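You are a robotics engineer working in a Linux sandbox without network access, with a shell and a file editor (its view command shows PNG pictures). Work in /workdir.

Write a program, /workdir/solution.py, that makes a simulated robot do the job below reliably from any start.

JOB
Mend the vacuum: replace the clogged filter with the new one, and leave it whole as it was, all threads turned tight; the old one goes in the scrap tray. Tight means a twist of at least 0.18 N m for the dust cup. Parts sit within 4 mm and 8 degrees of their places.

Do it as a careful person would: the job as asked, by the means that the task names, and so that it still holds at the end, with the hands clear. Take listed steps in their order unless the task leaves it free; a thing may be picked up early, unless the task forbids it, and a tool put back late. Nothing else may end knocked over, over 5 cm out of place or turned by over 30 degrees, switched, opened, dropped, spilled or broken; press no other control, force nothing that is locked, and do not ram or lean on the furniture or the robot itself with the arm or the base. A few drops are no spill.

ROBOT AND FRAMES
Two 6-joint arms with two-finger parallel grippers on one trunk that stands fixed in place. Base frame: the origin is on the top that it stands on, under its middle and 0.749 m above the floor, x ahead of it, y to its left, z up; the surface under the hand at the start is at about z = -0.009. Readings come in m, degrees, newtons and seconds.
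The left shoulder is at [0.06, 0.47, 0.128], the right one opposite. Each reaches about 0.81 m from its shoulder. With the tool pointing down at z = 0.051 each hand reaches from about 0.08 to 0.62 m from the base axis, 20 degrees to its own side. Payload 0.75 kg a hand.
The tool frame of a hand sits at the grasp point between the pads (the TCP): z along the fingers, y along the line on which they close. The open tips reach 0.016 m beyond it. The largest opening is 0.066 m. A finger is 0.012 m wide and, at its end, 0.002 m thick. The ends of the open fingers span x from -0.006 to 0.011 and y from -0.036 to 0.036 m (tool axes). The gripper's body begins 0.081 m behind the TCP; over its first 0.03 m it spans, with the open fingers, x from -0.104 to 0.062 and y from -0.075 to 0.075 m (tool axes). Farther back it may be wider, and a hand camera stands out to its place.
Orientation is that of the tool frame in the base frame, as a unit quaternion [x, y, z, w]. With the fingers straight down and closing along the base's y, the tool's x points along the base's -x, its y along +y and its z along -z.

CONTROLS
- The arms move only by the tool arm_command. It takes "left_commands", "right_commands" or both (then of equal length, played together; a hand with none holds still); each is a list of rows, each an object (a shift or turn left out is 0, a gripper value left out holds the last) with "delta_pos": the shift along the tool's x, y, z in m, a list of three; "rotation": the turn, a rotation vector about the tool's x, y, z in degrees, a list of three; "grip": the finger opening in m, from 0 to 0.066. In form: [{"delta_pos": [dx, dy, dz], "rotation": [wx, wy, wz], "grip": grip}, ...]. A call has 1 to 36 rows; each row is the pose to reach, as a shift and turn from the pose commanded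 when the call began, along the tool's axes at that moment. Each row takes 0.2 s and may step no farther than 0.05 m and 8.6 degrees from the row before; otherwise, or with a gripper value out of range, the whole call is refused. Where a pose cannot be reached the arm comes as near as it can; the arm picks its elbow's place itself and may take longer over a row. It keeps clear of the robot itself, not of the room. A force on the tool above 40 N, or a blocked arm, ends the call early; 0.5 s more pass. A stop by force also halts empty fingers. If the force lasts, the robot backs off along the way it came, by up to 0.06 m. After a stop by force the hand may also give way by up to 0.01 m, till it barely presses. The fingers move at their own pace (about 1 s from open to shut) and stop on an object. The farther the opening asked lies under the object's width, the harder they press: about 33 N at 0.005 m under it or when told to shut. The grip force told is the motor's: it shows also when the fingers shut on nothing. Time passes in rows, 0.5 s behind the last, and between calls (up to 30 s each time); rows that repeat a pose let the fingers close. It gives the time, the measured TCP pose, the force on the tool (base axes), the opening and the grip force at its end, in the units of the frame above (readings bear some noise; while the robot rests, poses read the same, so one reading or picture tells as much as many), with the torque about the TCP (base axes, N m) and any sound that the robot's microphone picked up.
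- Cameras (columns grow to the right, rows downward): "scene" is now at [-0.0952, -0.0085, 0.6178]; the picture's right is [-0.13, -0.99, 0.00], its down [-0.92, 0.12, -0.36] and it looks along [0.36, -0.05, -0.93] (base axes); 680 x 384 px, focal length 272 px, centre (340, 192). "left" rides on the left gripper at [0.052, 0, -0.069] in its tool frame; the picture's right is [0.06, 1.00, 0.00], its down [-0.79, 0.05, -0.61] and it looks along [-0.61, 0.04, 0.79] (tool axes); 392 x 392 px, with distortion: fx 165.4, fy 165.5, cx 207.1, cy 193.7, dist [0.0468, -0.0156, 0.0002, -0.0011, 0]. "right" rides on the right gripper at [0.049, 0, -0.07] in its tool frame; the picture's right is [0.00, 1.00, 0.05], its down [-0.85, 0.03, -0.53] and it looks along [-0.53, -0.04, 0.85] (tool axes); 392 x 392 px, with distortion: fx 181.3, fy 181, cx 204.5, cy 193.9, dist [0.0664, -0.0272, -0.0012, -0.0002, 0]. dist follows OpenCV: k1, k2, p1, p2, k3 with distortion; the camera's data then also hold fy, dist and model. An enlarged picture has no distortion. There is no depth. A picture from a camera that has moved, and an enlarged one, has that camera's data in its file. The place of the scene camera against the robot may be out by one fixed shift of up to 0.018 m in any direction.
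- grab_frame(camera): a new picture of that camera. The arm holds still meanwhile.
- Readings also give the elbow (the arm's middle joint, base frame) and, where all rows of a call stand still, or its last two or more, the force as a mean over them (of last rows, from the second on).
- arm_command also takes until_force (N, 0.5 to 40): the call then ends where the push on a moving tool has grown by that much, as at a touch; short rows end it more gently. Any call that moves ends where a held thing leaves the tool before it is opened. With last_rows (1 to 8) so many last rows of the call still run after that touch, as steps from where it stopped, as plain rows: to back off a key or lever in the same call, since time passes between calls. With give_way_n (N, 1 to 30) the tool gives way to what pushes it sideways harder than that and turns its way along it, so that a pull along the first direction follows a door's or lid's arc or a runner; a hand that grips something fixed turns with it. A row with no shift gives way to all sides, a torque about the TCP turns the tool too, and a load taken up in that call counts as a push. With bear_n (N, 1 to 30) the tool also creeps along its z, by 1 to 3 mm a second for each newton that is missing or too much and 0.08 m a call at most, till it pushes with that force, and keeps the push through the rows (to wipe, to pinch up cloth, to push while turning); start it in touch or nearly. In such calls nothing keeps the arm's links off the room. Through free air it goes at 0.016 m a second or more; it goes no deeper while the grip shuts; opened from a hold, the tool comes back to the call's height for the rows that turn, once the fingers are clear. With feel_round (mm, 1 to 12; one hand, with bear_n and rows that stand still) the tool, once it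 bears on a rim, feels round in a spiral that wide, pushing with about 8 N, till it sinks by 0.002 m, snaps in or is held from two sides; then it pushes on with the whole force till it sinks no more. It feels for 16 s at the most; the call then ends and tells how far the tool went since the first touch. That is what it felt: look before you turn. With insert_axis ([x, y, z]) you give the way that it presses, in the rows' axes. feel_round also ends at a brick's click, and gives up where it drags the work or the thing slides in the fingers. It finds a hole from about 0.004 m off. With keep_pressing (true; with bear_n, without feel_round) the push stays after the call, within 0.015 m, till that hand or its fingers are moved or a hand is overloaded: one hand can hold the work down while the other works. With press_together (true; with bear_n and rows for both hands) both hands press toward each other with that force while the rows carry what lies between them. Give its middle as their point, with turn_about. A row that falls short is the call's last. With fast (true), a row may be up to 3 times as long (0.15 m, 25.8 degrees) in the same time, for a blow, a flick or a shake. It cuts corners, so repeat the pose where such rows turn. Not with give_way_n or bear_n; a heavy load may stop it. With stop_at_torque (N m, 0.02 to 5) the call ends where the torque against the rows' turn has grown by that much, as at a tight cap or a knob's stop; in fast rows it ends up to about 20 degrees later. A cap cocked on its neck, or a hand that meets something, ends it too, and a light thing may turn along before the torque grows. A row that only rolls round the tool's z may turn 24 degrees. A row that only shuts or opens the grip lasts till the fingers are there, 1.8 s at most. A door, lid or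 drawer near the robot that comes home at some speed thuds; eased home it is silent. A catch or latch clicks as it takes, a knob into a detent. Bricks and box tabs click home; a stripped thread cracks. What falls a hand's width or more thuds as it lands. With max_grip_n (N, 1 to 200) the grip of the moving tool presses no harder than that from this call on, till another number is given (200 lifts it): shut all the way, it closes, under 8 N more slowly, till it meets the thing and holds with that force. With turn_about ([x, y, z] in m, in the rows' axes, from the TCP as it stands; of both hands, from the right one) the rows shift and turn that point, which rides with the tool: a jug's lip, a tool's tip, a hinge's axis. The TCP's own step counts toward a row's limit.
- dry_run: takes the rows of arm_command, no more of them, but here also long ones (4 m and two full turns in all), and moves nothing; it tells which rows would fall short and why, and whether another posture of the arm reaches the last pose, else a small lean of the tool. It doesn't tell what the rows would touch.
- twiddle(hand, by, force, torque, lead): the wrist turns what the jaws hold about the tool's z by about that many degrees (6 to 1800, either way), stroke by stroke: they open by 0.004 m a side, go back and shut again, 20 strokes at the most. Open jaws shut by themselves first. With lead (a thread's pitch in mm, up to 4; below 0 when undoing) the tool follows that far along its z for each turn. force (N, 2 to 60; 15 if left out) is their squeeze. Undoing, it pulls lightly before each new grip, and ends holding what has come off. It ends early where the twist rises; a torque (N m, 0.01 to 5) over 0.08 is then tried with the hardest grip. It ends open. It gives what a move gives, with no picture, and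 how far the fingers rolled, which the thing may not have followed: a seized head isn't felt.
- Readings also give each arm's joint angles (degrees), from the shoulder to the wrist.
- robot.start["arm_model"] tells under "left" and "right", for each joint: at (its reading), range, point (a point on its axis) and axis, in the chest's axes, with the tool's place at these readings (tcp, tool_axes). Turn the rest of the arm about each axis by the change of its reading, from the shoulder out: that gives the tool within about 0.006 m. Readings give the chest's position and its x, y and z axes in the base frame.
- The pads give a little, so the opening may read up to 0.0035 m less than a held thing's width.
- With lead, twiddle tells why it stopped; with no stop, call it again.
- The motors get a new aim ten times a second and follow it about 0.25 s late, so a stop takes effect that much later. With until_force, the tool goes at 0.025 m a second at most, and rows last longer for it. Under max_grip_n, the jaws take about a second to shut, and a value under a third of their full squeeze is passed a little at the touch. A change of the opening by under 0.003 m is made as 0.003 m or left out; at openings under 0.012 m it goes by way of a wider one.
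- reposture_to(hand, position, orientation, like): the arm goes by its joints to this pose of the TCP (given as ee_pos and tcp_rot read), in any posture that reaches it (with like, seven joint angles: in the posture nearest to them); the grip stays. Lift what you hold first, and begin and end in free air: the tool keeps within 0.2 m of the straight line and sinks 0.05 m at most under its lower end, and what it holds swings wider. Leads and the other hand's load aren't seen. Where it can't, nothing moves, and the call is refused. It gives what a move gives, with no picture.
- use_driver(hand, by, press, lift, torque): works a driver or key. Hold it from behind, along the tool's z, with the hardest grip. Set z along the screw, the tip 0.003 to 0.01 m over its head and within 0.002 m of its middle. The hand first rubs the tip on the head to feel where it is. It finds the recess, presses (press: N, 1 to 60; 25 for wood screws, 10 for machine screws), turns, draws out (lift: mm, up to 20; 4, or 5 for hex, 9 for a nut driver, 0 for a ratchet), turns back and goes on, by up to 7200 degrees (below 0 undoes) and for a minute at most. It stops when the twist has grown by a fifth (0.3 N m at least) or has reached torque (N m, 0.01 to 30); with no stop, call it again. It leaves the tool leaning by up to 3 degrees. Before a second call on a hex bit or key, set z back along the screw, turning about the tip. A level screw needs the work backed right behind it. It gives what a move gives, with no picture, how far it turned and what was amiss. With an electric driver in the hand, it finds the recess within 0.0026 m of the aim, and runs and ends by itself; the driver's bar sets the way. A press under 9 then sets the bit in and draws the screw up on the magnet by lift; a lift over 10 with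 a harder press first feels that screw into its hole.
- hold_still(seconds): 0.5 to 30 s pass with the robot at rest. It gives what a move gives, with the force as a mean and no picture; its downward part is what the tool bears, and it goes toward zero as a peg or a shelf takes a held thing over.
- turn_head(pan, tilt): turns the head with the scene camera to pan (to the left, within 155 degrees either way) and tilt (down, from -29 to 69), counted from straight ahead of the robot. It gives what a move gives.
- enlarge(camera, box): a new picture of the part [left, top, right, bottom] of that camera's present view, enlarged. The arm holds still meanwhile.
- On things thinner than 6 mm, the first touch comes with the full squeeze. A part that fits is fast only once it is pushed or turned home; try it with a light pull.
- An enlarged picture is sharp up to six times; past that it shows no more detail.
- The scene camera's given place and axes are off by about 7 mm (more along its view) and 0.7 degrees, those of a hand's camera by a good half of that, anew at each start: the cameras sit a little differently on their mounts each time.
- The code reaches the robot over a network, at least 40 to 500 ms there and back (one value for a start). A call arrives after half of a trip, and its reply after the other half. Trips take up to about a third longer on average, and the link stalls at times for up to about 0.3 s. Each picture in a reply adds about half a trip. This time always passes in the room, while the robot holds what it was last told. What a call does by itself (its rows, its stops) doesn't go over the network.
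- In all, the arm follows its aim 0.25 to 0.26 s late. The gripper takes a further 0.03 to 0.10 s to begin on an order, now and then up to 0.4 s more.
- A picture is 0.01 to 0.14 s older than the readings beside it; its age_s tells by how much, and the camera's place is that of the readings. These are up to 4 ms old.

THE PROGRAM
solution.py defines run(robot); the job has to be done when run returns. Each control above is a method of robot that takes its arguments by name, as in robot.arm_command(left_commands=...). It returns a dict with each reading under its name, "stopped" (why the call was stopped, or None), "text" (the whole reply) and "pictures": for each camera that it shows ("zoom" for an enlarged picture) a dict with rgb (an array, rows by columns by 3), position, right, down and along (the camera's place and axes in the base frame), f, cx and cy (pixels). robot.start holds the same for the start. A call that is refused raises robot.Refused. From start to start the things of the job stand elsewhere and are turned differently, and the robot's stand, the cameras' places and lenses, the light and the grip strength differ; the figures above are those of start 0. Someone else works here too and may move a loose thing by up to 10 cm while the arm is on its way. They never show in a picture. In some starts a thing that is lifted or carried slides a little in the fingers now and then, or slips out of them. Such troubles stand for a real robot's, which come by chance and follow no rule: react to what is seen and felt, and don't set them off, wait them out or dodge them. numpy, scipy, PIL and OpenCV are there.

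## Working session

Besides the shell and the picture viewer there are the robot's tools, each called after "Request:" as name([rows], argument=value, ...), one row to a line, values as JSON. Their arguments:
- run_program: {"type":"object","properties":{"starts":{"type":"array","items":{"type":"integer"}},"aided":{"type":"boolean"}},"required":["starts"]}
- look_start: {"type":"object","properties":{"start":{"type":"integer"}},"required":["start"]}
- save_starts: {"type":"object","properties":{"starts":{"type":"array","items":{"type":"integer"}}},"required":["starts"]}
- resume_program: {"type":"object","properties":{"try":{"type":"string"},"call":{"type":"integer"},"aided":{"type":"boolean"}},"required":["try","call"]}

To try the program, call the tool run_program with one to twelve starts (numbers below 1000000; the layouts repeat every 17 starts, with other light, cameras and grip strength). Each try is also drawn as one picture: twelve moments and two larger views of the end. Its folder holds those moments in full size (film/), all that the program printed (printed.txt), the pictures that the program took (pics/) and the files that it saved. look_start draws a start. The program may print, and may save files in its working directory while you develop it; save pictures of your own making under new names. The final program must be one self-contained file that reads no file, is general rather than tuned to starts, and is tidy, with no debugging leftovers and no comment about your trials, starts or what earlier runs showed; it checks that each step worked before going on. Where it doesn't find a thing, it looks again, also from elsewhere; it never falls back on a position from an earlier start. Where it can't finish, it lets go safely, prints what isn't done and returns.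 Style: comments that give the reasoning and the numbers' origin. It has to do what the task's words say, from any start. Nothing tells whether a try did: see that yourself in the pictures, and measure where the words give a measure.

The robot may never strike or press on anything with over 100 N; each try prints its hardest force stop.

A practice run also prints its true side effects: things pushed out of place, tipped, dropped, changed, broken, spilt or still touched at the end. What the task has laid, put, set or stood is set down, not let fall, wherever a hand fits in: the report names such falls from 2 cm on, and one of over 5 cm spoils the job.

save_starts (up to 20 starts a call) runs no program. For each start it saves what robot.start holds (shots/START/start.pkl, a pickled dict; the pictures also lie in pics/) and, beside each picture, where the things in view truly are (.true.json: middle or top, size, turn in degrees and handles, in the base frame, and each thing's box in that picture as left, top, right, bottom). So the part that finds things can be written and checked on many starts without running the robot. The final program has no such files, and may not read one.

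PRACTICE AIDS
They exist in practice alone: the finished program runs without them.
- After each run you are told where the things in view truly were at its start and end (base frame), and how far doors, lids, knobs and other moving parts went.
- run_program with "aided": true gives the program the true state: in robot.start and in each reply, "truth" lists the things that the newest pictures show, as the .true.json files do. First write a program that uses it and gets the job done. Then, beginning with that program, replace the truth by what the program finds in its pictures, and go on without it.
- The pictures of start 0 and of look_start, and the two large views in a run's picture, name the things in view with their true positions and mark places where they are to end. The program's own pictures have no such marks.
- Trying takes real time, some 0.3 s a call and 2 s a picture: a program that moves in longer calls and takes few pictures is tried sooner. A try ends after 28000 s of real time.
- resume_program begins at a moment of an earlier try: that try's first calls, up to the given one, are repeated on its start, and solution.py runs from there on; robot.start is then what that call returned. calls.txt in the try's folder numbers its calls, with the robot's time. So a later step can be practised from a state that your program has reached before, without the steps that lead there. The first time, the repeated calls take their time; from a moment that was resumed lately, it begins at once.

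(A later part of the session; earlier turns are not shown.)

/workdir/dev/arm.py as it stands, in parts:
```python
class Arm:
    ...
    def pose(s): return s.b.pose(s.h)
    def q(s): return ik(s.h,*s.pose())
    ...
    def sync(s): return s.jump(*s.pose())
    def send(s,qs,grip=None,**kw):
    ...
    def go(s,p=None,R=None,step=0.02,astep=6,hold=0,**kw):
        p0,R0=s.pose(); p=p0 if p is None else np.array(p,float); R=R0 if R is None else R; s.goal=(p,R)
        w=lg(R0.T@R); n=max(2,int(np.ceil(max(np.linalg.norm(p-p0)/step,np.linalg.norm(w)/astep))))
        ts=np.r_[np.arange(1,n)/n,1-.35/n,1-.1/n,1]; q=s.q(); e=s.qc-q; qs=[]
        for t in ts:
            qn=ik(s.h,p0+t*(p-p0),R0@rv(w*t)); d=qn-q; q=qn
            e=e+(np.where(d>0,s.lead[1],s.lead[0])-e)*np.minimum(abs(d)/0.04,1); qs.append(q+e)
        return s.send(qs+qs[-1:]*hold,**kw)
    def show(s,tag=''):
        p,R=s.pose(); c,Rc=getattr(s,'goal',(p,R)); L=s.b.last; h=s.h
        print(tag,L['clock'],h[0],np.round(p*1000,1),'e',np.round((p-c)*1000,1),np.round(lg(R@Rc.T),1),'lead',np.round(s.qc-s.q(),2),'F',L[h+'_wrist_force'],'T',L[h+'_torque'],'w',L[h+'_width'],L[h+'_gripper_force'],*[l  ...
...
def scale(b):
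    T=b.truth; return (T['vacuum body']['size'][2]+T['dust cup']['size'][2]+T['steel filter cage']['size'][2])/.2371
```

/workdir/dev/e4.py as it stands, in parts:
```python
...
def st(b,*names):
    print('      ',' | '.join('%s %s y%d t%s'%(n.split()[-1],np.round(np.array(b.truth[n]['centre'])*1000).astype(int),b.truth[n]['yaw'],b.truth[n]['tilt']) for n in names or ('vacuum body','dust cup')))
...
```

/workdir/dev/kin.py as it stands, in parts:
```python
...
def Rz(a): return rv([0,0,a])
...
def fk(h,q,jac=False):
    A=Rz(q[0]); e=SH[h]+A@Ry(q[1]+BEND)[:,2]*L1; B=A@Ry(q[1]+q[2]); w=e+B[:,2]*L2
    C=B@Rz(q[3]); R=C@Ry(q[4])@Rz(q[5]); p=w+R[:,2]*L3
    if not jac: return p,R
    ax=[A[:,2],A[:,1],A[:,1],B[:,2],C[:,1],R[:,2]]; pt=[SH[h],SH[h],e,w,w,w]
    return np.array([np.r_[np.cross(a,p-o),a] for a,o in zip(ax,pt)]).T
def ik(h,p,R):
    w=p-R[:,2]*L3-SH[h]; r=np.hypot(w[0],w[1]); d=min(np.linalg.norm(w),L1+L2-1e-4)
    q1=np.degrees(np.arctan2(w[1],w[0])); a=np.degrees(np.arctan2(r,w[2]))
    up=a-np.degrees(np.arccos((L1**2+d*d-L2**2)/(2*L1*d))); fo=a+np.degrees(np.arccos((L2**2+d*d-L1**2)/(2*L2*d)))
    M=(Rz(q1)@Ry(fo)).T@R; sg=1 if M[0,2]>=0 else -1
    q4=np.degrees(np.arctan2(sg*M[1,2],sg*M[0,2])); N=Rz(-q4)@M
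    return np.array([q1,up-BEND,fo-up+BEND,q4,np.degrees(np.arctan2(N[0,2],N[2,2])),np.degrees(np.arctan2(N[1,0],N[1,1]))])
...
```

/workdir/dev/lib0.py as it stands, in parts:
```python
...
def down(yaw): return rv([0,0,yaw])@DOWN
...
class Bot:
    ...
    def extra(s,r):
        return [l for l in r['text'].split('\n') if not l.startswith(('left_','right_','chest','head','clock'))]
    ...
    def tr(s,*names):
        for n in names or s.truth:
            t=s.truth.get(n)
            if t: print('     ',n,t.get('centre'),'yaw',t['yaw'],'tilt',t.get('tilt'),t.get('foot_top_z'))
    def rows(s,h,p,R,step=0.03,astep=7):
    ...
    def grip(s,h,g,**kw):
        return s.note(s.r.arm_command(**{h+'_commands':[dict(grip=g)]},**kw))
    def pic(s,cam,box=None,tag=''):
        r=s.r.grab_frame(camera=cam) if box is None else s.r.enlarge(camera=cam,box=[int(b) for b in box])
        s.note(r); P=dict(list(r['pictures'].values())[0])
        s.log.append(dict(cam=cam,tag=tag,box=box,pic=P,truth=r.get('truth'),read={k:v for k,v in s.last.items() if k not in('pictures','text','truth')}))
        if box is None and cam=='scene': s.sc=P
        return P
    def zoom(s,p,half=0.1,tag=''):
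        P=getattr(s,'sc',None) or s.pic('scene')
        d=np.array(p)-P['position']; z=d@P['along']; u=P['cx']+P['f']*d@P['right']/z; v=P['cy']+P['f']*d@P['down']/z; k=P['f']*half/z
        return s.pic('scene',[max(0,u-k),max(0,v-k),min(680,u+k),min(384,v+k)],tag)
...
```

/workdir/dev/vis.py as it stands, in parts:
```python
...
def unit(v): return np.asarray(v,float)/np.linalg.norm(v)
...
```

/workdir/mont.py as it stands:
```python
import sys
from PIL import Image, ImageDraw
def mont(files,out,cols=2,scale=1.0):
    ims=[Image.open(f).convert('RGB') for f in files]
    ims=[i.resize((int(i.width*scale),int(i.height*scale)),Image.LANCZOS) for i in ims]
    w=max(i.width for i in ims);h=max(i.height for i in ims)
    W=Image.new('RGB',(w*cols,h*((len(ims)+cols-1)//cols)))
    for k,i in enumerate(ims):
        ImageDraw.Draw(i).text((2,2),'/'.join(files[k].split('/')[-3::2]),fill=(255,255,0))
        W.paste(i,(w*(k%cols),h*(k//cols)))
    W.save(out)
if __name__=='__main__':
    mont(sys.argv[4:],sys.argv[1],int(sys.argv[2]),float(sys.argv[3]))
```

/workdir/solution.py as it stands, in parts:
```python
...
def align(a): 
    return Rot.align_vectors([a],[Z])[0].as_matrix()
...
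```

Request:
run_program(starts=[4], aided=true)

```text
start 4: the program ran to its end; ended at 57 s after 33 calls; force stops 0; side effects: kv body is still touched; kv cup is still touched; picture: runs/007_start4/film.png
truly, at the start (base frame, m): vacuum body middle [0.232, -0.108, 0.047], turned -89.0 degrees; new filter middle [0.371, 0.039, 0.023], turned 118.0 degrees; steel filter cage middle [0.232, -0.108, 0.118], turned -89.0 degrees; dust cup middle [0.232, -0.108, 0.137], turned -11.0 degrees; clogged filter middle [0.232, -0.108, 0.111], turned -89.0 degrees; scrap tray inside top [0.301, 0.373, 0.003], turned -76.0 degrees; vacuum leaflet middle [0.524, 0.115, 0.129], turned -80.0 degrees; scrap tray middle [0.301, 0.373, 0.013], turned -76.0 degrees
truly, at the end (base frame, m): vacuum body middle [0.23, -0.11, 0.048], turned -90.0 degrees; new filter middle [0.371, 0.039, 0.023], turned 118.0 degrees; steel filter cage middle [0.231, -0.11, 0.118], turned -89.0 degrees; dust cup middle [0.231, -0.11, 0.138], turned 87.0 degrees; clogged filter middle [0.231, -0.11, 0.111], turned -89.0 degrees; scrap tray inside top [0.301, 0.373, 0.003], turned -76.0 degrees; vacuum leaflet middle [0.524, 0.115, 0.129], turned -80.0 degrees
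1, -0.19, 0.04] w 0.0522 32.8
       body [ 229 -109   47] y-90 t0 | cup [ 229 -110  137] y-12 t0
 40.9 r [ 230.4 -107.5  136.8] e [-0.6  1.2 -0.8] [-0.   0.3 -0.1] lead [ 0.11 -0.29 -0.56 -0.46  0.05 -0.21] F [-6.3, -10.7, -3.1] T [0.14, -0.01, -0.05] w 0.0522 33.2
       body [ 229 -109   47] y-90 t0 | cup [ 229 -110  137] y-2 t0
 42.6 r [ 230.4 -107.   136.7] e [-0.6  1.7 -1. ] [ 0.1  0.2 -0.4] lead [-0.15 -2.31  0.33 -0.46 -0.26 -0.54] F [3.7, 11.7, -0.6] T [-0.01, 0.04, -0.06] w 0.0522 32.8
       body [ 229 -109   47] y-90 t0 | cup [ 229 -110  137] y8 t0
 44.4 r [ 230.  -107.4  136.8] e [-1.   1.3 -1. ] [ 0.3  0.  -0.3] lead [-0.3  -2.04 -0.04 -0.38  0.41 -0.55] F [4.7, 17.6, 0.0] T [-0.33, 0.17, -0.08] w 0.0522 32.9
       body [ 229 -110   47] y-90 t0 | cup [ 229 -110  138] y18 t0
 46.0 r [ 229.7 -107.8  137.4] e [-1.3  0.9 -0.5] [ 0.2  0.  -0.1] lead [-0.34 -1.98 -0.88 -0.33  0.34 -0.38] F [0.1, 6.2, -4.6] T [-0.2, 0.26, -0.07] w 0.0522 32.6
       body [ 229 -110   48] y-90 t0 | cup [ 229 -110  138] y28 t0
 47.7 r [ 229.7 -107.8  137.4] e [-1.3  0.9 -0.5] [ 0.2  0.1 -0.3] lead [-0.32 -1.09 -0.85 -0.38  0.3  -0.57] F [-3.8, -3.0, -5.8] T [0.32, 0.13, -0.1] w 0.0522 32.6
       body [ 229 -110   48] y-90 t0 | cup [ 229 -110  138] y38 t0
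 49.3 r [ 229.6 -107.9  137.4] e [-1.4  0.8 -0.6] [ 0.1  0.1 -0.4] lead [-0.37 -1.34 -0.84 -0.3   0.24 -0.75] F [-2.3, -2.5, -9.3] T [0.48, 0.0, -0.1] w 0.0522 32.5
       body [ 230 -110   48] y-90 t0 | cup [ 230 -110  138] y47 t0
 51.0 r [ 229.8 -108.5  138.3] e [-1.2  0.2  0.2] [-0.2  0.2 -0.3] lead [-0.29 -1.82 -0.61 -0.33 -0.21 -0.56] F [-4.6, -5.0, -11.2] T [0.38, -0.03, -0.07] w 0.0522 32.7
       body [ 230 -110   48] y-90 t0 | cup [ 230 -110  139] y57 t0
 52.7 r [ 229.9 -108.4  137.7] e [-1.1  0.3 -0.5] [-0.   0.1  0.1] lead [-0.28 -2.01  0.02 -0.32 -0.48 -0.14] F [3.8, 11.7, 3.7] T [-0.39, 0.11, -0.04] w 0.0522 33.4
       body [ 230 -110   48] y-90 t0 | cup [ 230 -110  138] y68 t0
 54.3 r [ 229.9 -108.6  137.8] e [-1.1  0.1 -0.5] [ 0.1  0.1 -0. ] lead [-0.27 -1.95 -0.93 -0.33  0.15 -0.26] F [-2.5, -0.8, -7.7] T [0.35, 0.02, -0.1] w 0.0522 32.4
       body [ 230 -110   48] y-90 t0 | cup [ 231 -110  138] y78 t0
 56.0 r [ 229.9 -108.8  137.9] e [-1.1 -0.1 -0.5] [-0.1  0.  -0.5] lead [-0.33 -0.22 -0.86 -0.17  0.08 -0.8 ] F [-6.9, -9.7, -3.2] T [0.33, 0.04, -0.12] w 0.0522 32.7
       body [ 230 -110   48] y-90 t0 | cup [ 231 -110  138] y87 t0
       body [ 230 -110   48] y-90 t0 | cup [ 231 -110  138] y87 t0
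```

```bash
cd /workdir; d=$(ls -d runs/*|tail -1); head -17 $d/printed.txt; tail -1 $d/calls.txt; python3 mont.py pics/a.png 4 .8 $(ls $d/pics/*zoom.png | sed -n '1p;3p;4p;5p;7p;9p;10p'); python3 mont.py pics/b.png 2 1 $(ls $d/pics/*zoom.png | sed -n '8p;11p')
```

```text
 5.5 l [212.2 -39.9  66.9] e [ 0.2  1.  -0.1] [0.4 0.2 0.1] lead [-0.18  0.25 -0.87 -0.05 -1.14  0.11] F [-1.9, 9.5, 5.6] T [0.42, 0.13, -0.01] w 0.0661 0.0
[-0.011  -0.0014 -0.0015] [-2.5942 -0.2775 57.2363] 0.6581162
 7.8 l [205.6 -66.6  54.6] e [ 0.1 -0.  -0.8] [-0.1  0.  -0.1] lead [-0.23 -0.23 -0.75 -0.46 -0.27  0.34] F [-1.5, 9.6, 6.2] T [0.39, 0.08, -0.08] w 0.0661 0.1
 10.6 l [ 218.6 -105.7   52.6] e [ 1.1  1.1 -2.8] [ 0.3  0.1 -0.1] lead [-0.06 -0.27 -0.87 -0.7   0.17  0.46] F [-3.2, 12.0, 4.1] T [-0.35, -0.12, 0.0] w 0.0661 0.0
       body [ 232 -108   47] y-90 t0 | cup [ 232 -108  137] y-12 t0
 13.1 l [ 221.5 -105.2   52.9] e [ 4.   1.6 -2.5] [0.2 0.2 0.7] lead [-0.13 -0.28 -0.8   0.35  0.15 -0.01] F [-1.1, 10.1, 4.8] T [-0.15, -0.11, -0.04] w 0.0536 32.8
       body [ 229 -109   47] y-90 t0 | cup [ 229 -109  137] y-12 t0
       body [ 229 -109   47] y-90 t0 | cup [ 229 -109  137] y-12 t0
[ 0.0011 -0.0014 -0.0001] [-0.8567  0.2884 57.2886]
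 35.2 r [ 231.7 -107.8  137.7] e [0.7 0.9 0.2] [ 0.5 -0.2 -0. ] lead [-0.13  0.09 -0.07  0.19  0.02 -0.03] F [0.1, 1.7, 5.6] T [-0.38, 0.04, -0.03] w 0.0661 0.0
       body [ 229 -109   47] y-90 t0 | cup [ 229 -109  137] y-12 t0
 38.8 r [ 230.8 -107.8  136.8] e [-0.2  0.9 -0.7] [0.4 0.1 0.1] lead [-0.1  -0.01 -0.1  -0.12 -0.05  0.24] F [-1.7, -4.1, 2.0] T [0.21, -0.19, 0.04] w 0.0522 32.8
       body [ 229 -109   47] y-90 t0 | cup [ 229 -110  137] y-12 t0
 40.9 r [ 230.4 -107.5  136.8] e [-0.6  1.2 -0.8] [-0.   0.3 -0.1] lead [ 0.11 -0.29 -0.56 -0.46  0.05 -0.21] F [-6.3, -10.7, -3.1] T [0.14, -0.01, -0.05] w 0.0522 33.2
       body [ 229 -109   47] y-90 t0 | cup [ 229 -110  137] y-2 t0
 42.6 r [ 230.4 -107.   136.7] e [-0.6  1.7 -1. ] [ 0.1  0.2 -0.4] lead [-0.15 -2.31  0.33 -0.46 -0.26 -0.54] F [3.7, 11.7, -0.6] T [-0.01, 0.04, -0.06] w 0.0522 32.8
       body [ 229 -109   47] y-90 t0 | cup [ 229 -110  137] y8 t0
33 56.9 s enlarge
```

View /workdir/pics/a.png

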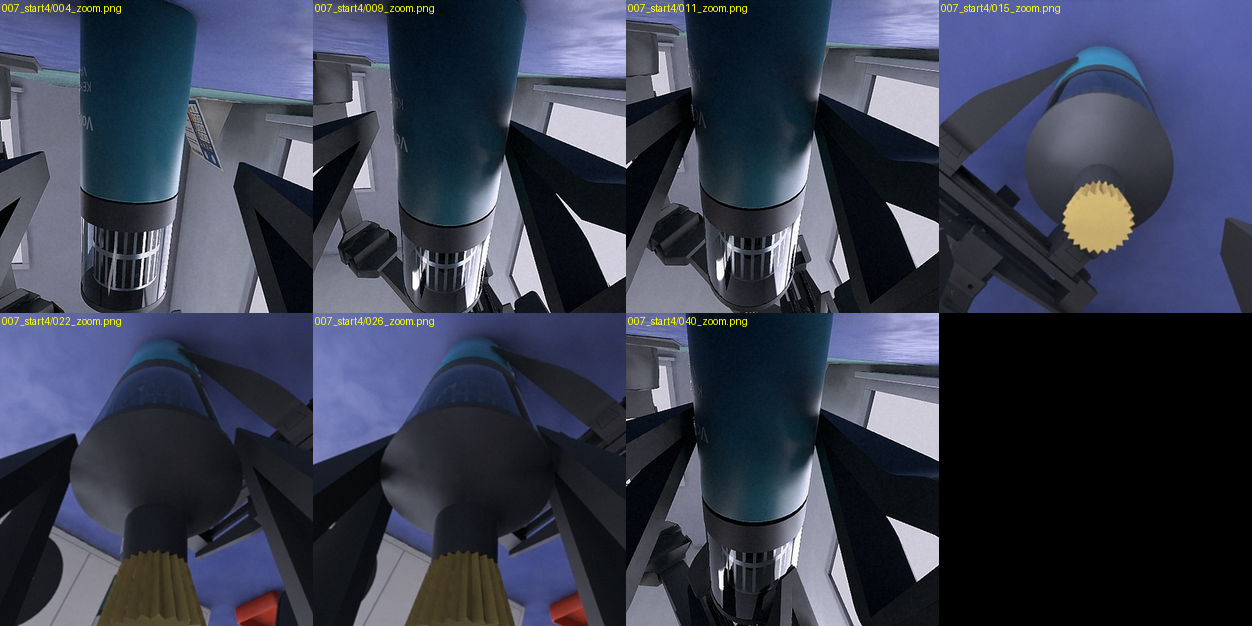

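View /workdir/pics/b.png

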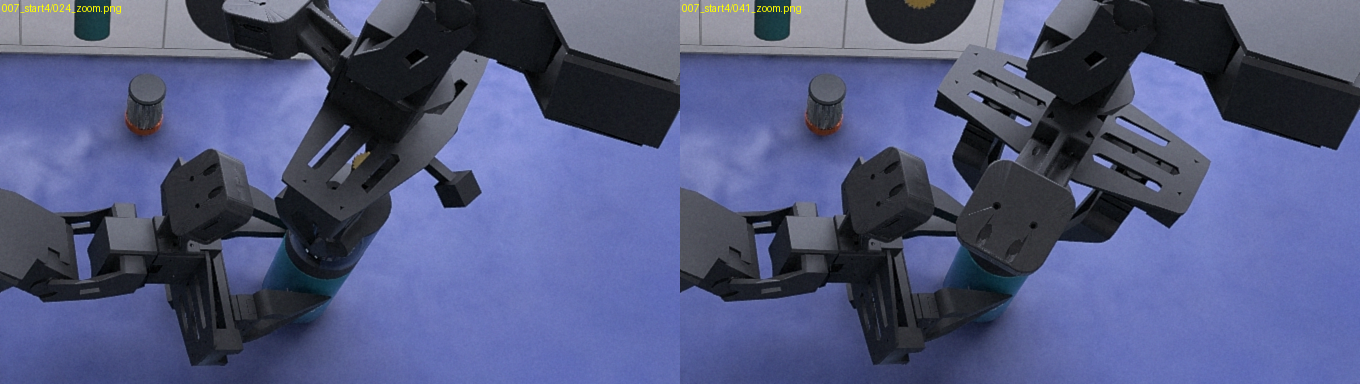

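```bash
cd /workdir; sed -n '1,4p' dev/e4.py >> dev/arm.py; cat > dev/e5.py <<'E'
def main(b):
    k=scale(b); W=Arm(b,'right'); H=Arm(b,'left'); W.sync()
    p,R=W.pose(); R0=R@Rz(100); V=np.array([.23,-.11,-.001])
    for s in range(6):
        b.grip('right',.064); W.go(p,R0,astep=8); b.grip('right',0)
        for j in (1,2):
            W.go(p+Z*.002*j,R0@Rz(-50*j),astep=8); L=b.last; print(s,W.pose()[0][2],L['right_torque'],end=''); st(b)
        if b.truth['dust cup']['centre'][2]-b.truth['vacuum body']['centre'][2]>.0853*k+(.003*k*(176+100*(s+1))/360)+.0015: break
    W.go(p+Z*.02,R,step=.005); W.show(); st(b)
    b.pic('left',[100,130,300,330]); b.pic('right',[100,50,300,250])
    W.go(p+Z*.075,R,step=.01); W.show(); st(b); b.pic('left',[80,130,320,370]); b.pic('right',[100,50,300,250]); b.zoom(V+Z*.11,.07)
E
cat dev/lib0.py dev/kin.py dev/vis.py dev/arm.py dev/e5.py > solution.py
```

```text
(no output)
```

Request:
resume_program(try="007_start4", call=31, aided=true)

```text
start 4: the program ran to its end; ended at 103 s after 24 calls; force stops 0; side effects: kv body is still touched; kv cup is still touched; picture: runs/008_start4/film.png
truly, at the start (base frame, m): vacuum body middle [0.232, -0.108, 0.047], turned -89.0 degrees; new filter middle [0.371, 0.039, 0.023], turned 118.0 degrees; steel filter cage middle [0.232, -0.108, 0.118], turned -89.0 degrees; dust cup middle [0.232, -0.108, 0.137], turned -11.0 degrees; clogged filter middle [0.232, -0.108, 0.111], turned -89.0 degrees; scrap tray inside top [0.301, 0.373, 0.003], turned -76.0 degrees; vacuum leaflet middle [0.524, 0.115, 0.129], turned -80.0 degrees; scrap tray middle [0.301, 0.373, 0.013], turned -76.0 degrees
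truly, at the end (base frame, m): vacuum body middle [0.229, -0.111, 0.047], turned -90.0 degrees; new filter middle [0.371, 0.039, 0.023], turned 118.0 degrees; steel filter cage middle [0.229, -0.111, 0.118], turned -90.0 degrees; dust cup middle [0.231, -0.11, 0.194], turned 25.0 degrees; clogged filter middle [0.229, -0.11, 0.111], turned -90.0 degrees; scrap tray inside top [0.301, 0.373, 0.003], turned -76.0 degrees; vacuum leaflet middle [0.524, 0.115, 0.129], turned -80.0 degrees
0 0.138 [0.46, -0.31, -0.08]       body [ 229 -111   47] y-90 t0 | cup [ 229 -110  139] y137 t0
0 0.1392 [0.61, -0.06, -0.07]       body [ 229 -111   48] y-90 t1 | cup [ 230 -110  140] y-174 t1
1 0.1384 [0.57, -0.15, -0.08]       body [ 229 -111   47] y-90 t0 | cup [ 229 -111  139] y-123 t0
1 0.1395 [0.54, 0.02, -0.12]       body [ 229 -111   48] y-90 t0 | cup [ 230 -110  140] y-73 t1
2 0.1378 [0.38, 0.18, -0.12]       body [ 229 -111   47] y-90 t0 | cup [ 229 -111  140] y-24 t0
2 0.1396 [0.23, -0.14, 0.0]       body [ 229 -111   47] y-90 t0 | cup [ 230 -110  142] y27 t1
 96.7 r [ 230.6 -108.   156.3] e [ 0.7  0.8 -1.2] [-0.2  0.  -0.1] lead [-0.16 -2.38 -0.47 -0.17 -0.03 -0.25] F [1.1, 0.1, -8.1] T [0.37, -0.11, -0.04] w 0.0519 32.9
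       body [ 229 -111   47] y-90 t0 | cup [ 232 -110  159] y27 t0
 100.2 r [ 230.  -107.9  210.6] e [ 0.1  0.9 -1.9] [-0.   0.   0.2] lead [-0.08 -2.18 -0.88  0.17  0.41  0.05] F [-0.3, 0.3, -8.0] T [0.29, -0.27, -0.03] w 0.0525 33.3
       body [ 229 -111   47] y-90 t0 | cup [ 231 -110  194] y25 t1
```

```bash
cd /workdir; d=$(ls -d runs/*|tail -1); ls $d/pics | tr '\n' ' '; tail -8 $d/calls.txt; python3 mont.py pics/a.png 4 1 $(ls $d/pics/*zoom.png | tail -5|head -4)
```

```text
065_zoom.json 065_zoom.png 066_zoom.json 066_zoom.png 069_zoom.json 069_zoom.png 070_zoom.json 070_zoom.png 071_scene.json 071_scene.png 072_zoom.json 072_zoom.png 48 96.7 s arm_command
49 97.1 s enlarge
50 97.6 s enlarge
51 100.2 s arm_command
52 100.6 s enlarge
53 101.2 s enlarge
54 101.8 s grab_frame
55 102.3 s enlarge
```

View /workdir/pics/a.png

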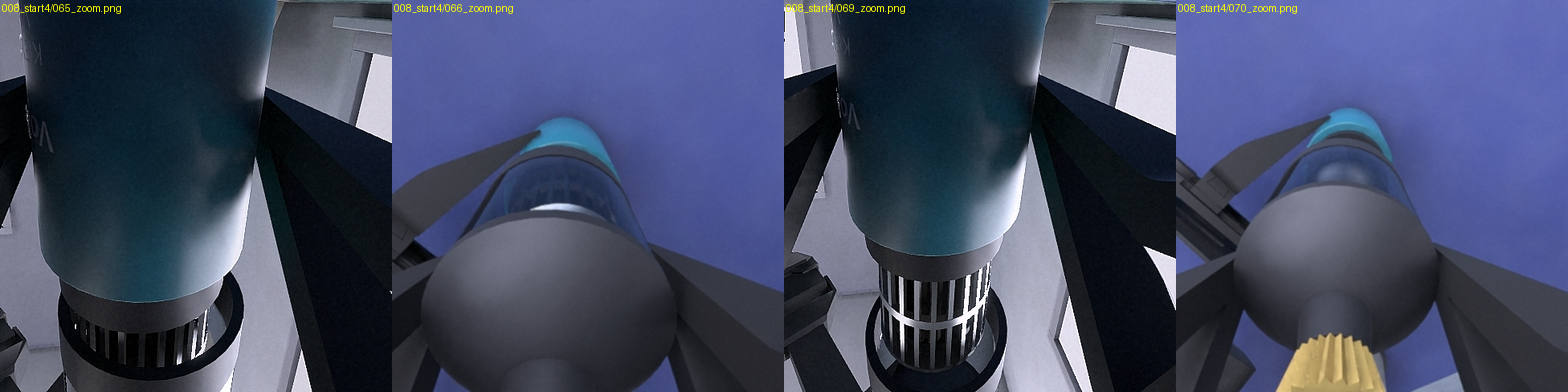

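```bash
cd /workdir; cat > dev/e6.py <<'E'
def main(b):
    k=1.04; W=Arm(b,'right'); H=Arm(b,'left'); W.sync(); b.pic('scene')
    p,R=W.pose(); V=np.array([.229,-.111,-.001]); A=align(unit([-.015,.005,1])); R=A@down(75)
    def c(n): return np.array(b.truth[n]['centre'])
    def put(n,xy,z=-.001):
        p=W.pose()[0]; W.go([*xy,p[2]],R); b.pic('right',[100,50,300,250],'held '+n)
        h=b.truth[n]['foot_top_z'][0]-z; W.go([*xy,p[2]-h+.012],R); st(b,n); W.show()
        W.go([*xy,p[2]-h-.006],R,step=.004); W.show(); st(b,n); b.grip('right',.066); W.go([*xy,.2],R); st(b,n)
    W.go(p+Z*.02,R); put('dust cup',[.33,-.27])
    for n,z,xy in (('steel filter cage',.12,[.33,-.17]),('clogged filter',.115,[.2,-.23])):
        W.go(V+Z*.2,R); W.go(V+Z*.17,R); b.pic('right',[120,50,280,210],'over '+n); b.pic('left',[100,170,300,370],'over '+n)
        W.go(V+Z*z*k,R,step=.01); b.grip('right',0); W.show(); st(b,n,'vacuum body')
        for d in (.005,.012,.025,.06):
            W.go(V+Z*(z*k+d),R,step=.005); W.show(); st(b,n,'vacuum body')
        put(n,xy)
    W.go(V+Z*.2,R); W.go(V+Z*.14,R); b.pic('right',[120,50,280,210],'over socket'); b.pic('left',[100,170,300,370],'over socket'); b.zoom(V+Z*.1,.05)
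E
cat dev/lib0.py dev/kin.py dev/vis.py dev/arm.py dev/e6.py > solution.py
```

```text
(no output)
```

Request:
resume_program(try="008_start4", call=51, aided=true)

```text
start 4: the program ran to its end; ended at 190 s after 46 calls; force stops 0; side effects: kv body is still touched; picture: runs/009_start4/film.png
truly, at the start (base frame, m): vacuum body middle [0.232, -0.108, 0.047], turned -89.0 degrees; new filter middle [0.371, 0.039, 0.023], turned 118.0 degrees; steel filter cage middle [0.232, -0.108, 0.118], turned -89.0 degrees; dust cup middle [0.232, -0.108, 0.137], turned -11.0 degrees; clogged filter middle [0.232, -0.108, 0.111], turned -89.0 degrees; scrap tray inside top [0.301, 0.373, 0.003], turned -76.0 degrees; vacuum leaflet middle [0.524, 0.115, 0.129], turned -80.0 degrees; scrap tray middle [0.301, 0.373, 0.013], turned -76.0 degrees
truly, at the end (base frame, m): vacuum body middle [0.228, -0.111, 0.047], turned -90.0 degrees; new filter middle [0.371, 0.039, 0.023], turned 118.0 degrees; steel filter cage middle [0.331, -0.169, 0.022], turned -88.0 degrees; dust cup middle [0.331, -0.272, 0.053], turned -55.0 degrees; clogged filter middle [0.2, -0.228, 0.023], turned -90.0 degrees; scrap tray inside top [0.301, 0.373, 0.003], turned -76.0 degrees; vacuum leaflet middle [0.524, 0.115, 0.129], turned -80.0 degrees
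 -0.8] [ 0.   0.1 -0.1] lead [-0.13 -2.08 -0.8   0.15  0.21 -0.22] F [-0.8, 0.4, -7.6] T [0.31, -0.21, -0.03] w 0.0377 33.6
       cage [ 228 -111  144] y-89 t0 | body [ 229 -111   47] y-90 t0
 138.6 r [ 229.6 -111.2  183.2] e [ 0.6 -0.2 -0.6] [-0.1  0.1  0.2] lead [ 0.13 -2.14 -0.68 -0.18  0.    0.17] F [0.0, 0.4, -7.2] T [0.32, -0.08, -0.01] w 0.0377 32.5
       cage [ 229 -112  179] y-89 t0 | body [ 229 -111   47] y-90 t0
       cage [ 330 -170   36] y-89 t2
 144.4 r [ 329.8 -170.6   43. ] e [-0.2 -0.6 -0.2] [ 0.2  0.1 -0.3] lead [-0.07  0.08 -0.14  0.04 -0.31  0.08] F [0.6, 3.1, 6.3] T [-0.25, 0.29, -0.06] w 0.0377 32.9
 146.7 r [ 331.  -169.4   29. ] e [1.  0.6 3.8] [ 0.4 -0.4  0.1] lead [ 0.2   0.46  0.15 -0.18 -0.55  0.12] F [-1.9, -2.2, 12.8] T [-0.16, 0.45, -0.02] w 0.0377 32.9
       cage [ 331 -169   22] y-88 t1
       cage [ 331 -169   22] y-88 t0
 161.9 r [ 230.3 -110.6  116.6] e [ 1.3  0.4 -2. ] [ 0.2 -0.1  0. ] lead [-0.04 -0.21 -0.08 -0.18  0.01  0.31] F [-2.7, -4.5, 1.5] T [0.39, -0.14, -0.04] w 0.031 33.1
       filter [ 230 -111  111] y-90 t1 | body [ 229 -111   47] y-90 t0
 163.5 r [ 228.5 -110.5  122.4] e [-0.5  0.5 -1.2] [-0.  -0.1  0. ] lead [ 0.04 -2.09 -0.87  0.17  0.34  0.03] F [1.5, 1.5, -7.0] T [0.32, -0.07, 0.04] w 0.031 32.2
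       filter [ 228 -111  117] y-90 t1 | body [ 228 -111   47] y-90 t0
 165.2 r [ 228.3 -110.7  129.1] e [-0.7  0.3 -1.5] [-0.2 -0.1  0. ] lead [-0.34 -2.15 -0.84  0.35  0.22 -0.32] F [0.0, 0.7, -8.0] T [0.32, -0.15, -0.03] w 0.031 32.6
       filter [ 228 -111  124] y-90 t1 | body [ 228 -111   47] y-90 t0
 167.2 r [ 228.7 -110.1  142.3] e [-0.3  0.9 -1.3] [-0.2 -0.1  0. ] lead [-0.33 -2.26 -0.65  0.35  0.14 -0.29] F [-0.4, 0.7, -7.0] T [0.33, -0.11, -0.02] w 0.031 33.3
       filter [ 228 -111  137] y-90 t1 | body [ 228 -111   47] y-90 t0
 170.0 r [ 228.4 -110.4  176.9] e [-0.6  0.6 -1.7] [-0.  -0.2 -0.1] lead [-0.4  -2.05 -1.02  0.46  0.49 -0.53] F [-0.2, 2.4, -7.8] T [0.33, -0.17, 0.0] w 0.031 32.7
       filter [ 228 -111  172] y-90 t1 | body [ 228 -111   47] y-90 t0
       filter [ 201 -229   34] y-90 t0
 175.9 r [ 202.  -229.4   39.8] e [2.  0.6 0.9] [ 0.  -0.3  0. ] lead [-0.07 -0.06  0.33  0.13 -0.53  0.08] F [0.2, 1.9, 5.9] T [-0.32, 0.23, -0.04] w 0.031 32.8
 178.3 r [ 200.8 -227.8   27.6] e [0.8 2.2 6.7] [ 0.9 -0.5  0.1] lead [ 0.08  1.18  0.29  0.22 -0.87  0.1 ] F [-0.8, -4.7, 27.9] T [-0.48, 0.37, 0.08] w 0.031 32.8
       filter [ 200 -228   23] y-90 t0
       filter [ 200 -228   23] y-90 t0
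```

```bash
cd /workdir; d=$(ls -d runs/*|tail -1); head -8 $d/printed.txt; tail -6 $d/calls.txt; python3 mont.py pics/a.png 5 .9 $(ls $d/pics/*zoom.png | head -9)
```

```text
       cup [ 331 -273   63] y-55 t1
 112.9 r [ 331.7 -271.3   61.5] e [ 1.7 -1.3 -0.1] [-0.2 -0.2 -0.1] lead [ 0.02 -0.12  0.16  0.11 -0.45  0.04] F [1.7, -0.1, 5.3] T [-0.16, 0.36, -0.05] w 0.0519 32.5
 115.2 r [ 331.4 -270.4   50.3] e [ 1.4 -0.4  6.7] [ 0.4 -0.8  0.2] lead [ 0.28  1.06  0.15  0.41 -0.8   0.12] F [-3.2, -5.8, 19.9] T [-0.15, 0.65, 0.13] w 0.0519 32.4
       cup [ 331 -272   53] y-55 t0
       cup [ 331 -272   53] y-55 t0
 130.4 r [ 228.4 -110.4  121.8] e [-0.6  0.6 -2. ] [ 0.2  0.2 -0.1] lead [-0.11 -0.16 -0.15 -0.07 -0.07  0.13] F [-1.2, 0.3, 6.9] T [-0.35, -0.08, -0.03] w 0.0377 33.5
       cage [ 228 -111  118] y-89 t0 | body [ 229 -111   47] y-90 t0
 132.1 r [ 230.  -110.8  127.3] e [ 1.   0.2 -1.5] [-0.  -0.2 -0.1] lead [ 0.04 -2.14 -0.86  0.02  0.43 -0.17] F [1.3, 0.7, -7.8] T [0.23, -0.03, 0.0] w 0.0377 33.2
92 184.1 s arm_command
93 186.8 s arm_command
94 188.7 s arm_command
95 189.1 s enlarge
96 189.6 s enlarge
97 190.2 s enlarge
```

View /workdir/pics/a.png

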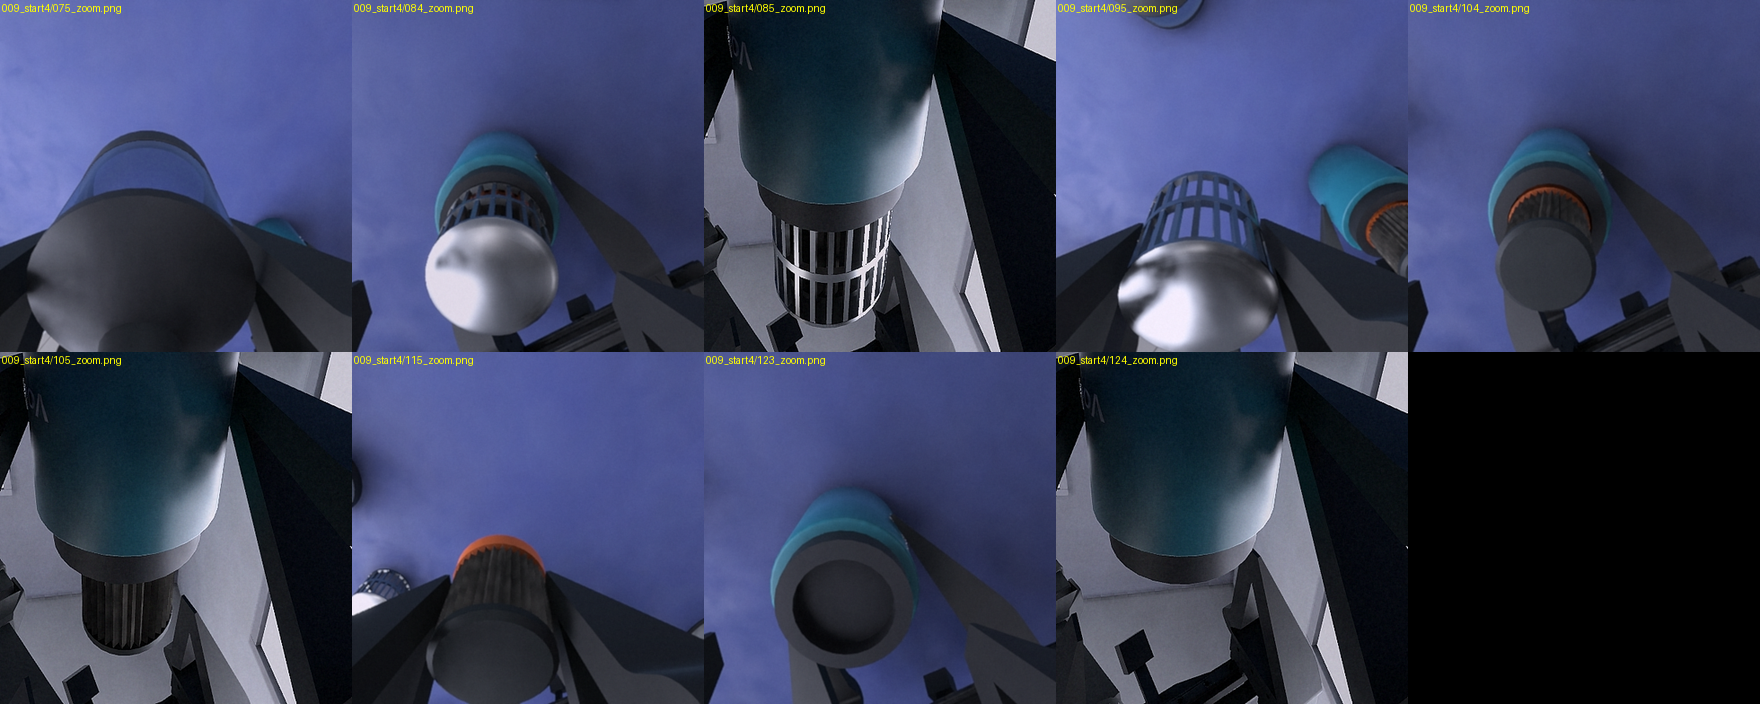

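```bash
cd /workdir
cat > dev/e7.py <<'E'
def main(b):
    k=1.04; W=Arm(b,'right'); H=Arm(b,'left'); W.sync(); b.pic('scene'); b.pic('right')
    p,R=W.pose(); V=np.array([.2285,-.111,-.001]); A=align(unit([-.015,.005,1])); R=A@down(75)
    def c(n): return np.array(b.truth[n]['centre'])
    for n,z,seat,offs in (('clogged filter',.031,.084,(.004,.002,0)),('steel filter cage',.028,.092,(.005,.003,0)),('dust cup',.045,.084,(.004,.002,0))):
        P=c(n); P[2]=V[2]; W.go(V+Z*.2,R); W.go(P+Z*.2,R); W.go(P+Z*z*k,R); b.grip('right',0); W.go(P+Z*.21,R); W.go(V+Z*.21,R)
        up={'c':.013,'s':.045,'d':.06}[n[0]]; G=V+Z*(z+seat)*k
        W.go(G+Z*up,R); b.pic('right',[110,50,290,230],'align '+n); b.pic('left',[100,170,300,370],'align '+n); b.zoom(V+Z*.12,.05)
        G[:2]=(W.pose()[0]-c(n)+c('vacuum body'))[:2]
        for d in offs:
            W.go(G+[d,0,up],R); print(n,d,(W.pose()[0]-G)[:2]); W.go(G+[d,0,-.004],R,step=.005); W.show(); st(b,n,'vacuum body')
            if d: W.go(G+[d,0,up],R)
        if n[0]!='d': b.grip('right',.066); st(b,n,'vacuum body')
    b.pic('left',[100,130,300,330]); b.pic('right',[110,50,290,230])
E
cat dev/lib0.py dev/kin.py dev/vis.py dev/arm.py dev/e7.py > solution.py
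```

```text
(no output)
```

Request:
resume_program(try="009_start4", call=94, aided=true)

```text
start 4: the program ran to its end; ended at 307 s after 61 calls; force stops 0; side effects: kv body is still touched; kv cup is still touched; picture: runs/010_start4/film.png
truly, at the start (base frame, m): vacuum body middle [0.232, -0.108, 0.047], turned -89.0 degrees; new filter middle [0.371, 0.039, 0.023], turned 118.0 degrees; steel filter cage middle [0.232, -0.108, 0.118], turned -89.0 degrees; dust cup middle [0.232, -0.108, 0.137], turned -11.0 degrees; clogged filter middle [0.232, -0.108, 0.111], turned -89.0 degrees; scrap tray inside top [0.301, 0.373, 0.003], turned -76.0 degrees; vacuum leaflet middle [0.524, 0.115, 0.129], turned -80.0 degrees; scrap tray middle [0.301, 0.373, 0.013], turned -76.0 degrees
truly, at the end (base frame, m): vacuum body middle [0.229, -0.111, 0.048], turned -90.0 degrees; new filter middle [0.371, 0.039, 0.023], turned 118.0 degrees; steel filter cage middle [0.23, -0.11, 0.118], turned -90.0 degrees; dust cup middle [0.228, -0.11, 0.141], turned -57.0 degrees; clogged filter middle [0.229, -0.111, 0.111], turned -89.0 degrees; scrap tray inside top [0.301, 0.373, 0.003], turned -76.0 degrees; vacuum leaflet middle [0.524, 0.115, 0.129], turned -80.0 degrees
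.1] e [ 1.6  2.1 14.5] [ 1.6 -0.9 -0. ] lead [ 0.01  1.45  0.9  -0.13 -0.99 -0.17] F [-0.6, 1.2, 27.9] T [-0.49, 0.38, -0.04] w 0.031 32.9
       filter [ 234 -109  120] y-92 t0 | body [ 229 -111   47] y-90 t0
clogged filter 0.002 [ 0.0015 -0.0007]
 218.1 r [ 230.7 -108.4  120.5] e [-0.7  1.   5.9] [0.2 0.1 0. ] lead [-0.26  0.28  0.83  0.08 -1.44 -0.13] F [0.3, 1.3, 21.3] T [-0.46, 0.21, -0.06] w 0.031 33.1
       filter [ 230 -111  111] y-92 t0 | body [ 229 -111   47] y-90 t0
clogged filter 0 [ 0.0004 -0.0001]
 223.4 r [ 228.9 -108.4  120.5] e [-0.5  1.   5.9] [ 0.4 -0.2  0. ] lead [-0.01  0.45  0.59  0.26 -1.06  0.06] F [2.1, 2.3, 20.9] T [-0.54, 0.35, -0.03] w 0.031 32.6
       filter [ 228 -111  111] y-92 t0 | body [ 228 -111   47] y-90 t0
       filter [ 228 -111  111] y-92 t0 | body [ 228 -111   47] y-90 t0
steel filter cage 0.005 [0.0046 0.001 ]
 249.3 r [ 232.  -109.9  127.5] e [-1.2  1.6  7.7] [ 0.9  0.2 -0.3] lead [-0.13  0.69  0.62 -0.36 -1.02  0.1 ] F [0.2, 4.9, 20.6] T [-0.54, 0.23, 0.0] w 0.0377 32.8
       cage [ 231 -110  118] y-89 t0 | body [ 229 -111   48] y-90 t0
steel filter cage 0.003 [0.0042 0.0007]
 256.1 r [ 231.7 -110.   126.9] e [0.5 1.5 7.1] [ 1.  -0.5  0.3] lead [ 0.16  0.76  0.39 -0.21 -0.51  0.44] F [2.0, 3.7, 22.0] T [-0.49, 0.37, -0.05] w 0.0377 33.0
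       cage [ 231 -111  118] y-88 t0 | body [ 229 -111   47] y-90 t0
steel filter cage 0 [-0.0005 -0.0005]
 263.0 r [ 228.1 -109.   125.8] e [-0.1  2.5  6. ] [ 0.8 -0.  -0.2] lead [-0.14  0.37  0.73 -0.09 -0.8   0.05] F [2.3, 5.3, 17.0] T [-0.45, 0.26, 0.0] w 0.0377 32.7
       cage [ 227 -110  118] y-89 t0 | body [ 228 -111   47] y-90 t0
       cage [ 227 -110  118] y-89 t0 | body [ 228 -111   47] y-90 t0
dust cup 0.004 [0.0029 0.0007]
 290.9 r [ 233.8 -109.   140.7] e [ 1.2  0.7 11.5] [ 1.2 -0.5 -0. ] lead [-0.03  1.12  0.77 -0.29 -1.09  0.27] F [1.5, 2.2, 26.6] T [-0.36, 0.74, 0.02] w 0.0519 32.9
       cup [ 233 -109  149] y-55 t1 | body [ 228 -111   47] y-90 t0
dust cup 0.002 [0.0015 0.0014]
 298.4 r [ 231.4 -106.9  134.2] e [0.8 2.8 5. ] [ 0.8 -0.5  0.1] lead [-0.04  0.26  0.67 -0.07 -0.49  0.02] F [-0.3, 1.3, 14.2] T [-0.3, 0.2, -0.06] w 0.0519 32.6
       cup [ 231 -106  142] y-56 t7 | body [ 229 -111   47] y-90 t0
dust cup 0 [0.0002 0.0016]
 305.7 r [ 229.3 -109.3  131.8] e [0.7 0.4 2.6] [ 0.3 -0.   0. ] lead [ 0.08  0.12  0.39 -0.29 -0.74  0.33] F [2.8, 5.6, 18.6] T [-0.53, 0.51, -0.06] w 0.0516 31.7
       cup [ 228 -110  141] y-57 t1 | body [ 229 -111   48] y-90 t1
```

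```bash
cd /workdir; d=$(ls -d runs/*|tail -1); head -12 $d/printed.txt; tail -4 $d/calls.txt; python3 mont.py pics/a.png 4 1 $(ls $d/pics/*zoom.png | sed -n '1p;2p;4p;5p;7p;8p;10p;11p')
```

```text
clogged filter 0.004 [0.0042 0.0003]
 212.7 r [ 235.  -107.3  129.1] e [ 1.6  2.1 14.5] [ 1.6 -0.9 -0. ] lead [ 0.01  1.45  0.9  -0.13 -0.99 -0.17] F [-0.6, 1.2, 27.9] T [-0.49, 0.38, -0.04] w 0.031 32.9
       filter [ 234 -109  120] y-92 t0 | body [ 229 -111   47] y-90 t0
clogged filter 0.002 [ 0.0015 -0.0007]
 218.1 r [ 230.7 -108.4  120.5] e [-0.7  1.   5.9] [0.2 0.1 0. ] lead [-0.26  0.28  0.83  0.08 -1.44 -0.13] F [0.3, 1.3, 21.3] T [-0.46, 0.21, -0.06] w 0.031 33.1
       filter [ 230 -111  111] y-92 t0 | body [ 229 -111   47] y-90 t0
clogged filter 0 [ 0.0004 -0.0001]
 223.4 r [ 228.9 -108.4  120.5] e [-0.5  1.   5.9] [ 0.4 -0.2  0. ] lead [-0.01  0.45  0.59  0.26 -1.06  0.06] F [2.1, 2.3, 20.9] T [-0.54, 0.35, -0.03] w 0.031 32.6
       filter [ 228 -111  111] y-92 t0 | body [ 228 -111   47] y-90 t0
       filter [ 228 -111  111] y-92 t0 | body [ 228 -111   47] y-90 t0
steel filter cage 0.005 [0.0046 0.001 ]
 249.3 r [ 232.  -109.9  127.5] e [-1.2  1.6  7.7] [ 0.9  0.2 -0.3] lead [-0.13  0.69  0.62 -0.36 -1.02  0.1 ] F [0.2, 4.9, 20.6] T [-0.54, 0.23, 0.0] w 0.0377 32.8
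152 301.9 s arm_command
153 305.7 s arm_command
154 306.2 s enlarge
155 306.8 s enlarge
```

View /workdir/pics/a.png

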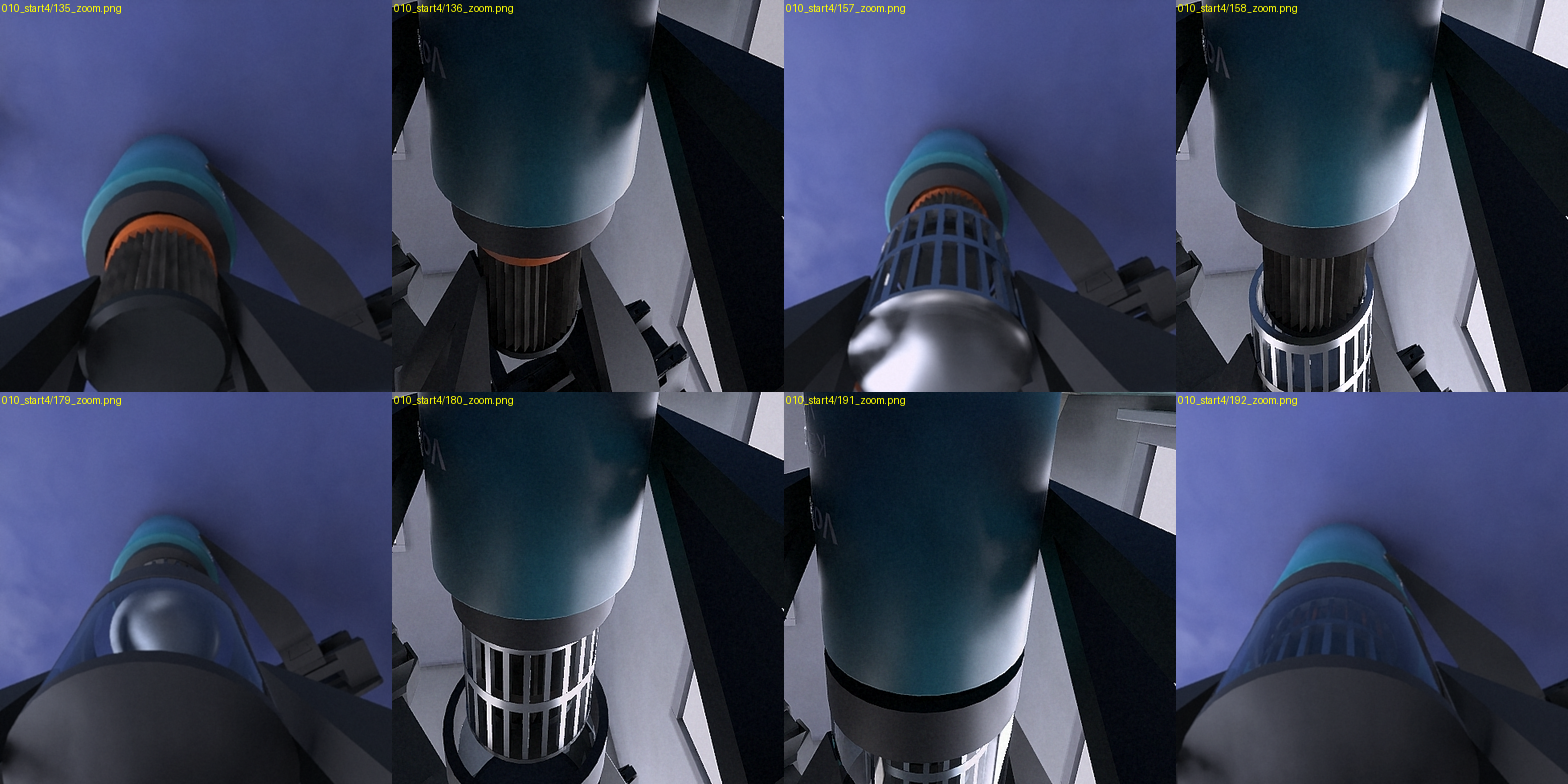

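```bash
cd /workdir
cat > dev/e8.py <<'E'
def main(b):
    k=1.04; W=Arm(b,'right'); H=Arm(b,'left'); W.sync(); b.pic('left')
    p,R=W.pose(); A=align(unit([-.015,.005,1]))
    def roll(a,n,dz=0,**kw):
        c,Rc=fk('right',W.qc); return W.send([ik('right',c-Z*dz*(i+1)/n,Rc@Rz(a*(i+1)/n)) for i in range(n)],**kw)
    def sh(t): print(t,'q6 %.1f z %.1f Tz %.2f Fz %.1f HT %.2f'%(W.q()[5],W.pose()[0][2]*1000,b.last['right_torque'][2],b.last['right_wrist_force'][2],b.last['left_torque'][2]),*[l for l in b.extra(b.last) if 'joints allow' not in l],end=''); st(b)
    for s in range(7):
        b.grip('right',.064); W.go(p,A@down(155),astep=8); b.grip('right',0); W.go(p-Z*.001,A@down(155))
        r=roll(100,14,.001,stop_at_torque=.15); sh(s)
        if r['stopped']: print(r['stopped']); break
    b.pic('left',[100,130,300,330])
    for i in range(22):
        roll(3,2); sh(i)
E
cat dev/lib0.py dev/kin.py dev/vis.py dev/arm.py dev/e8.py > solution.py
```

```text
(no output)
```

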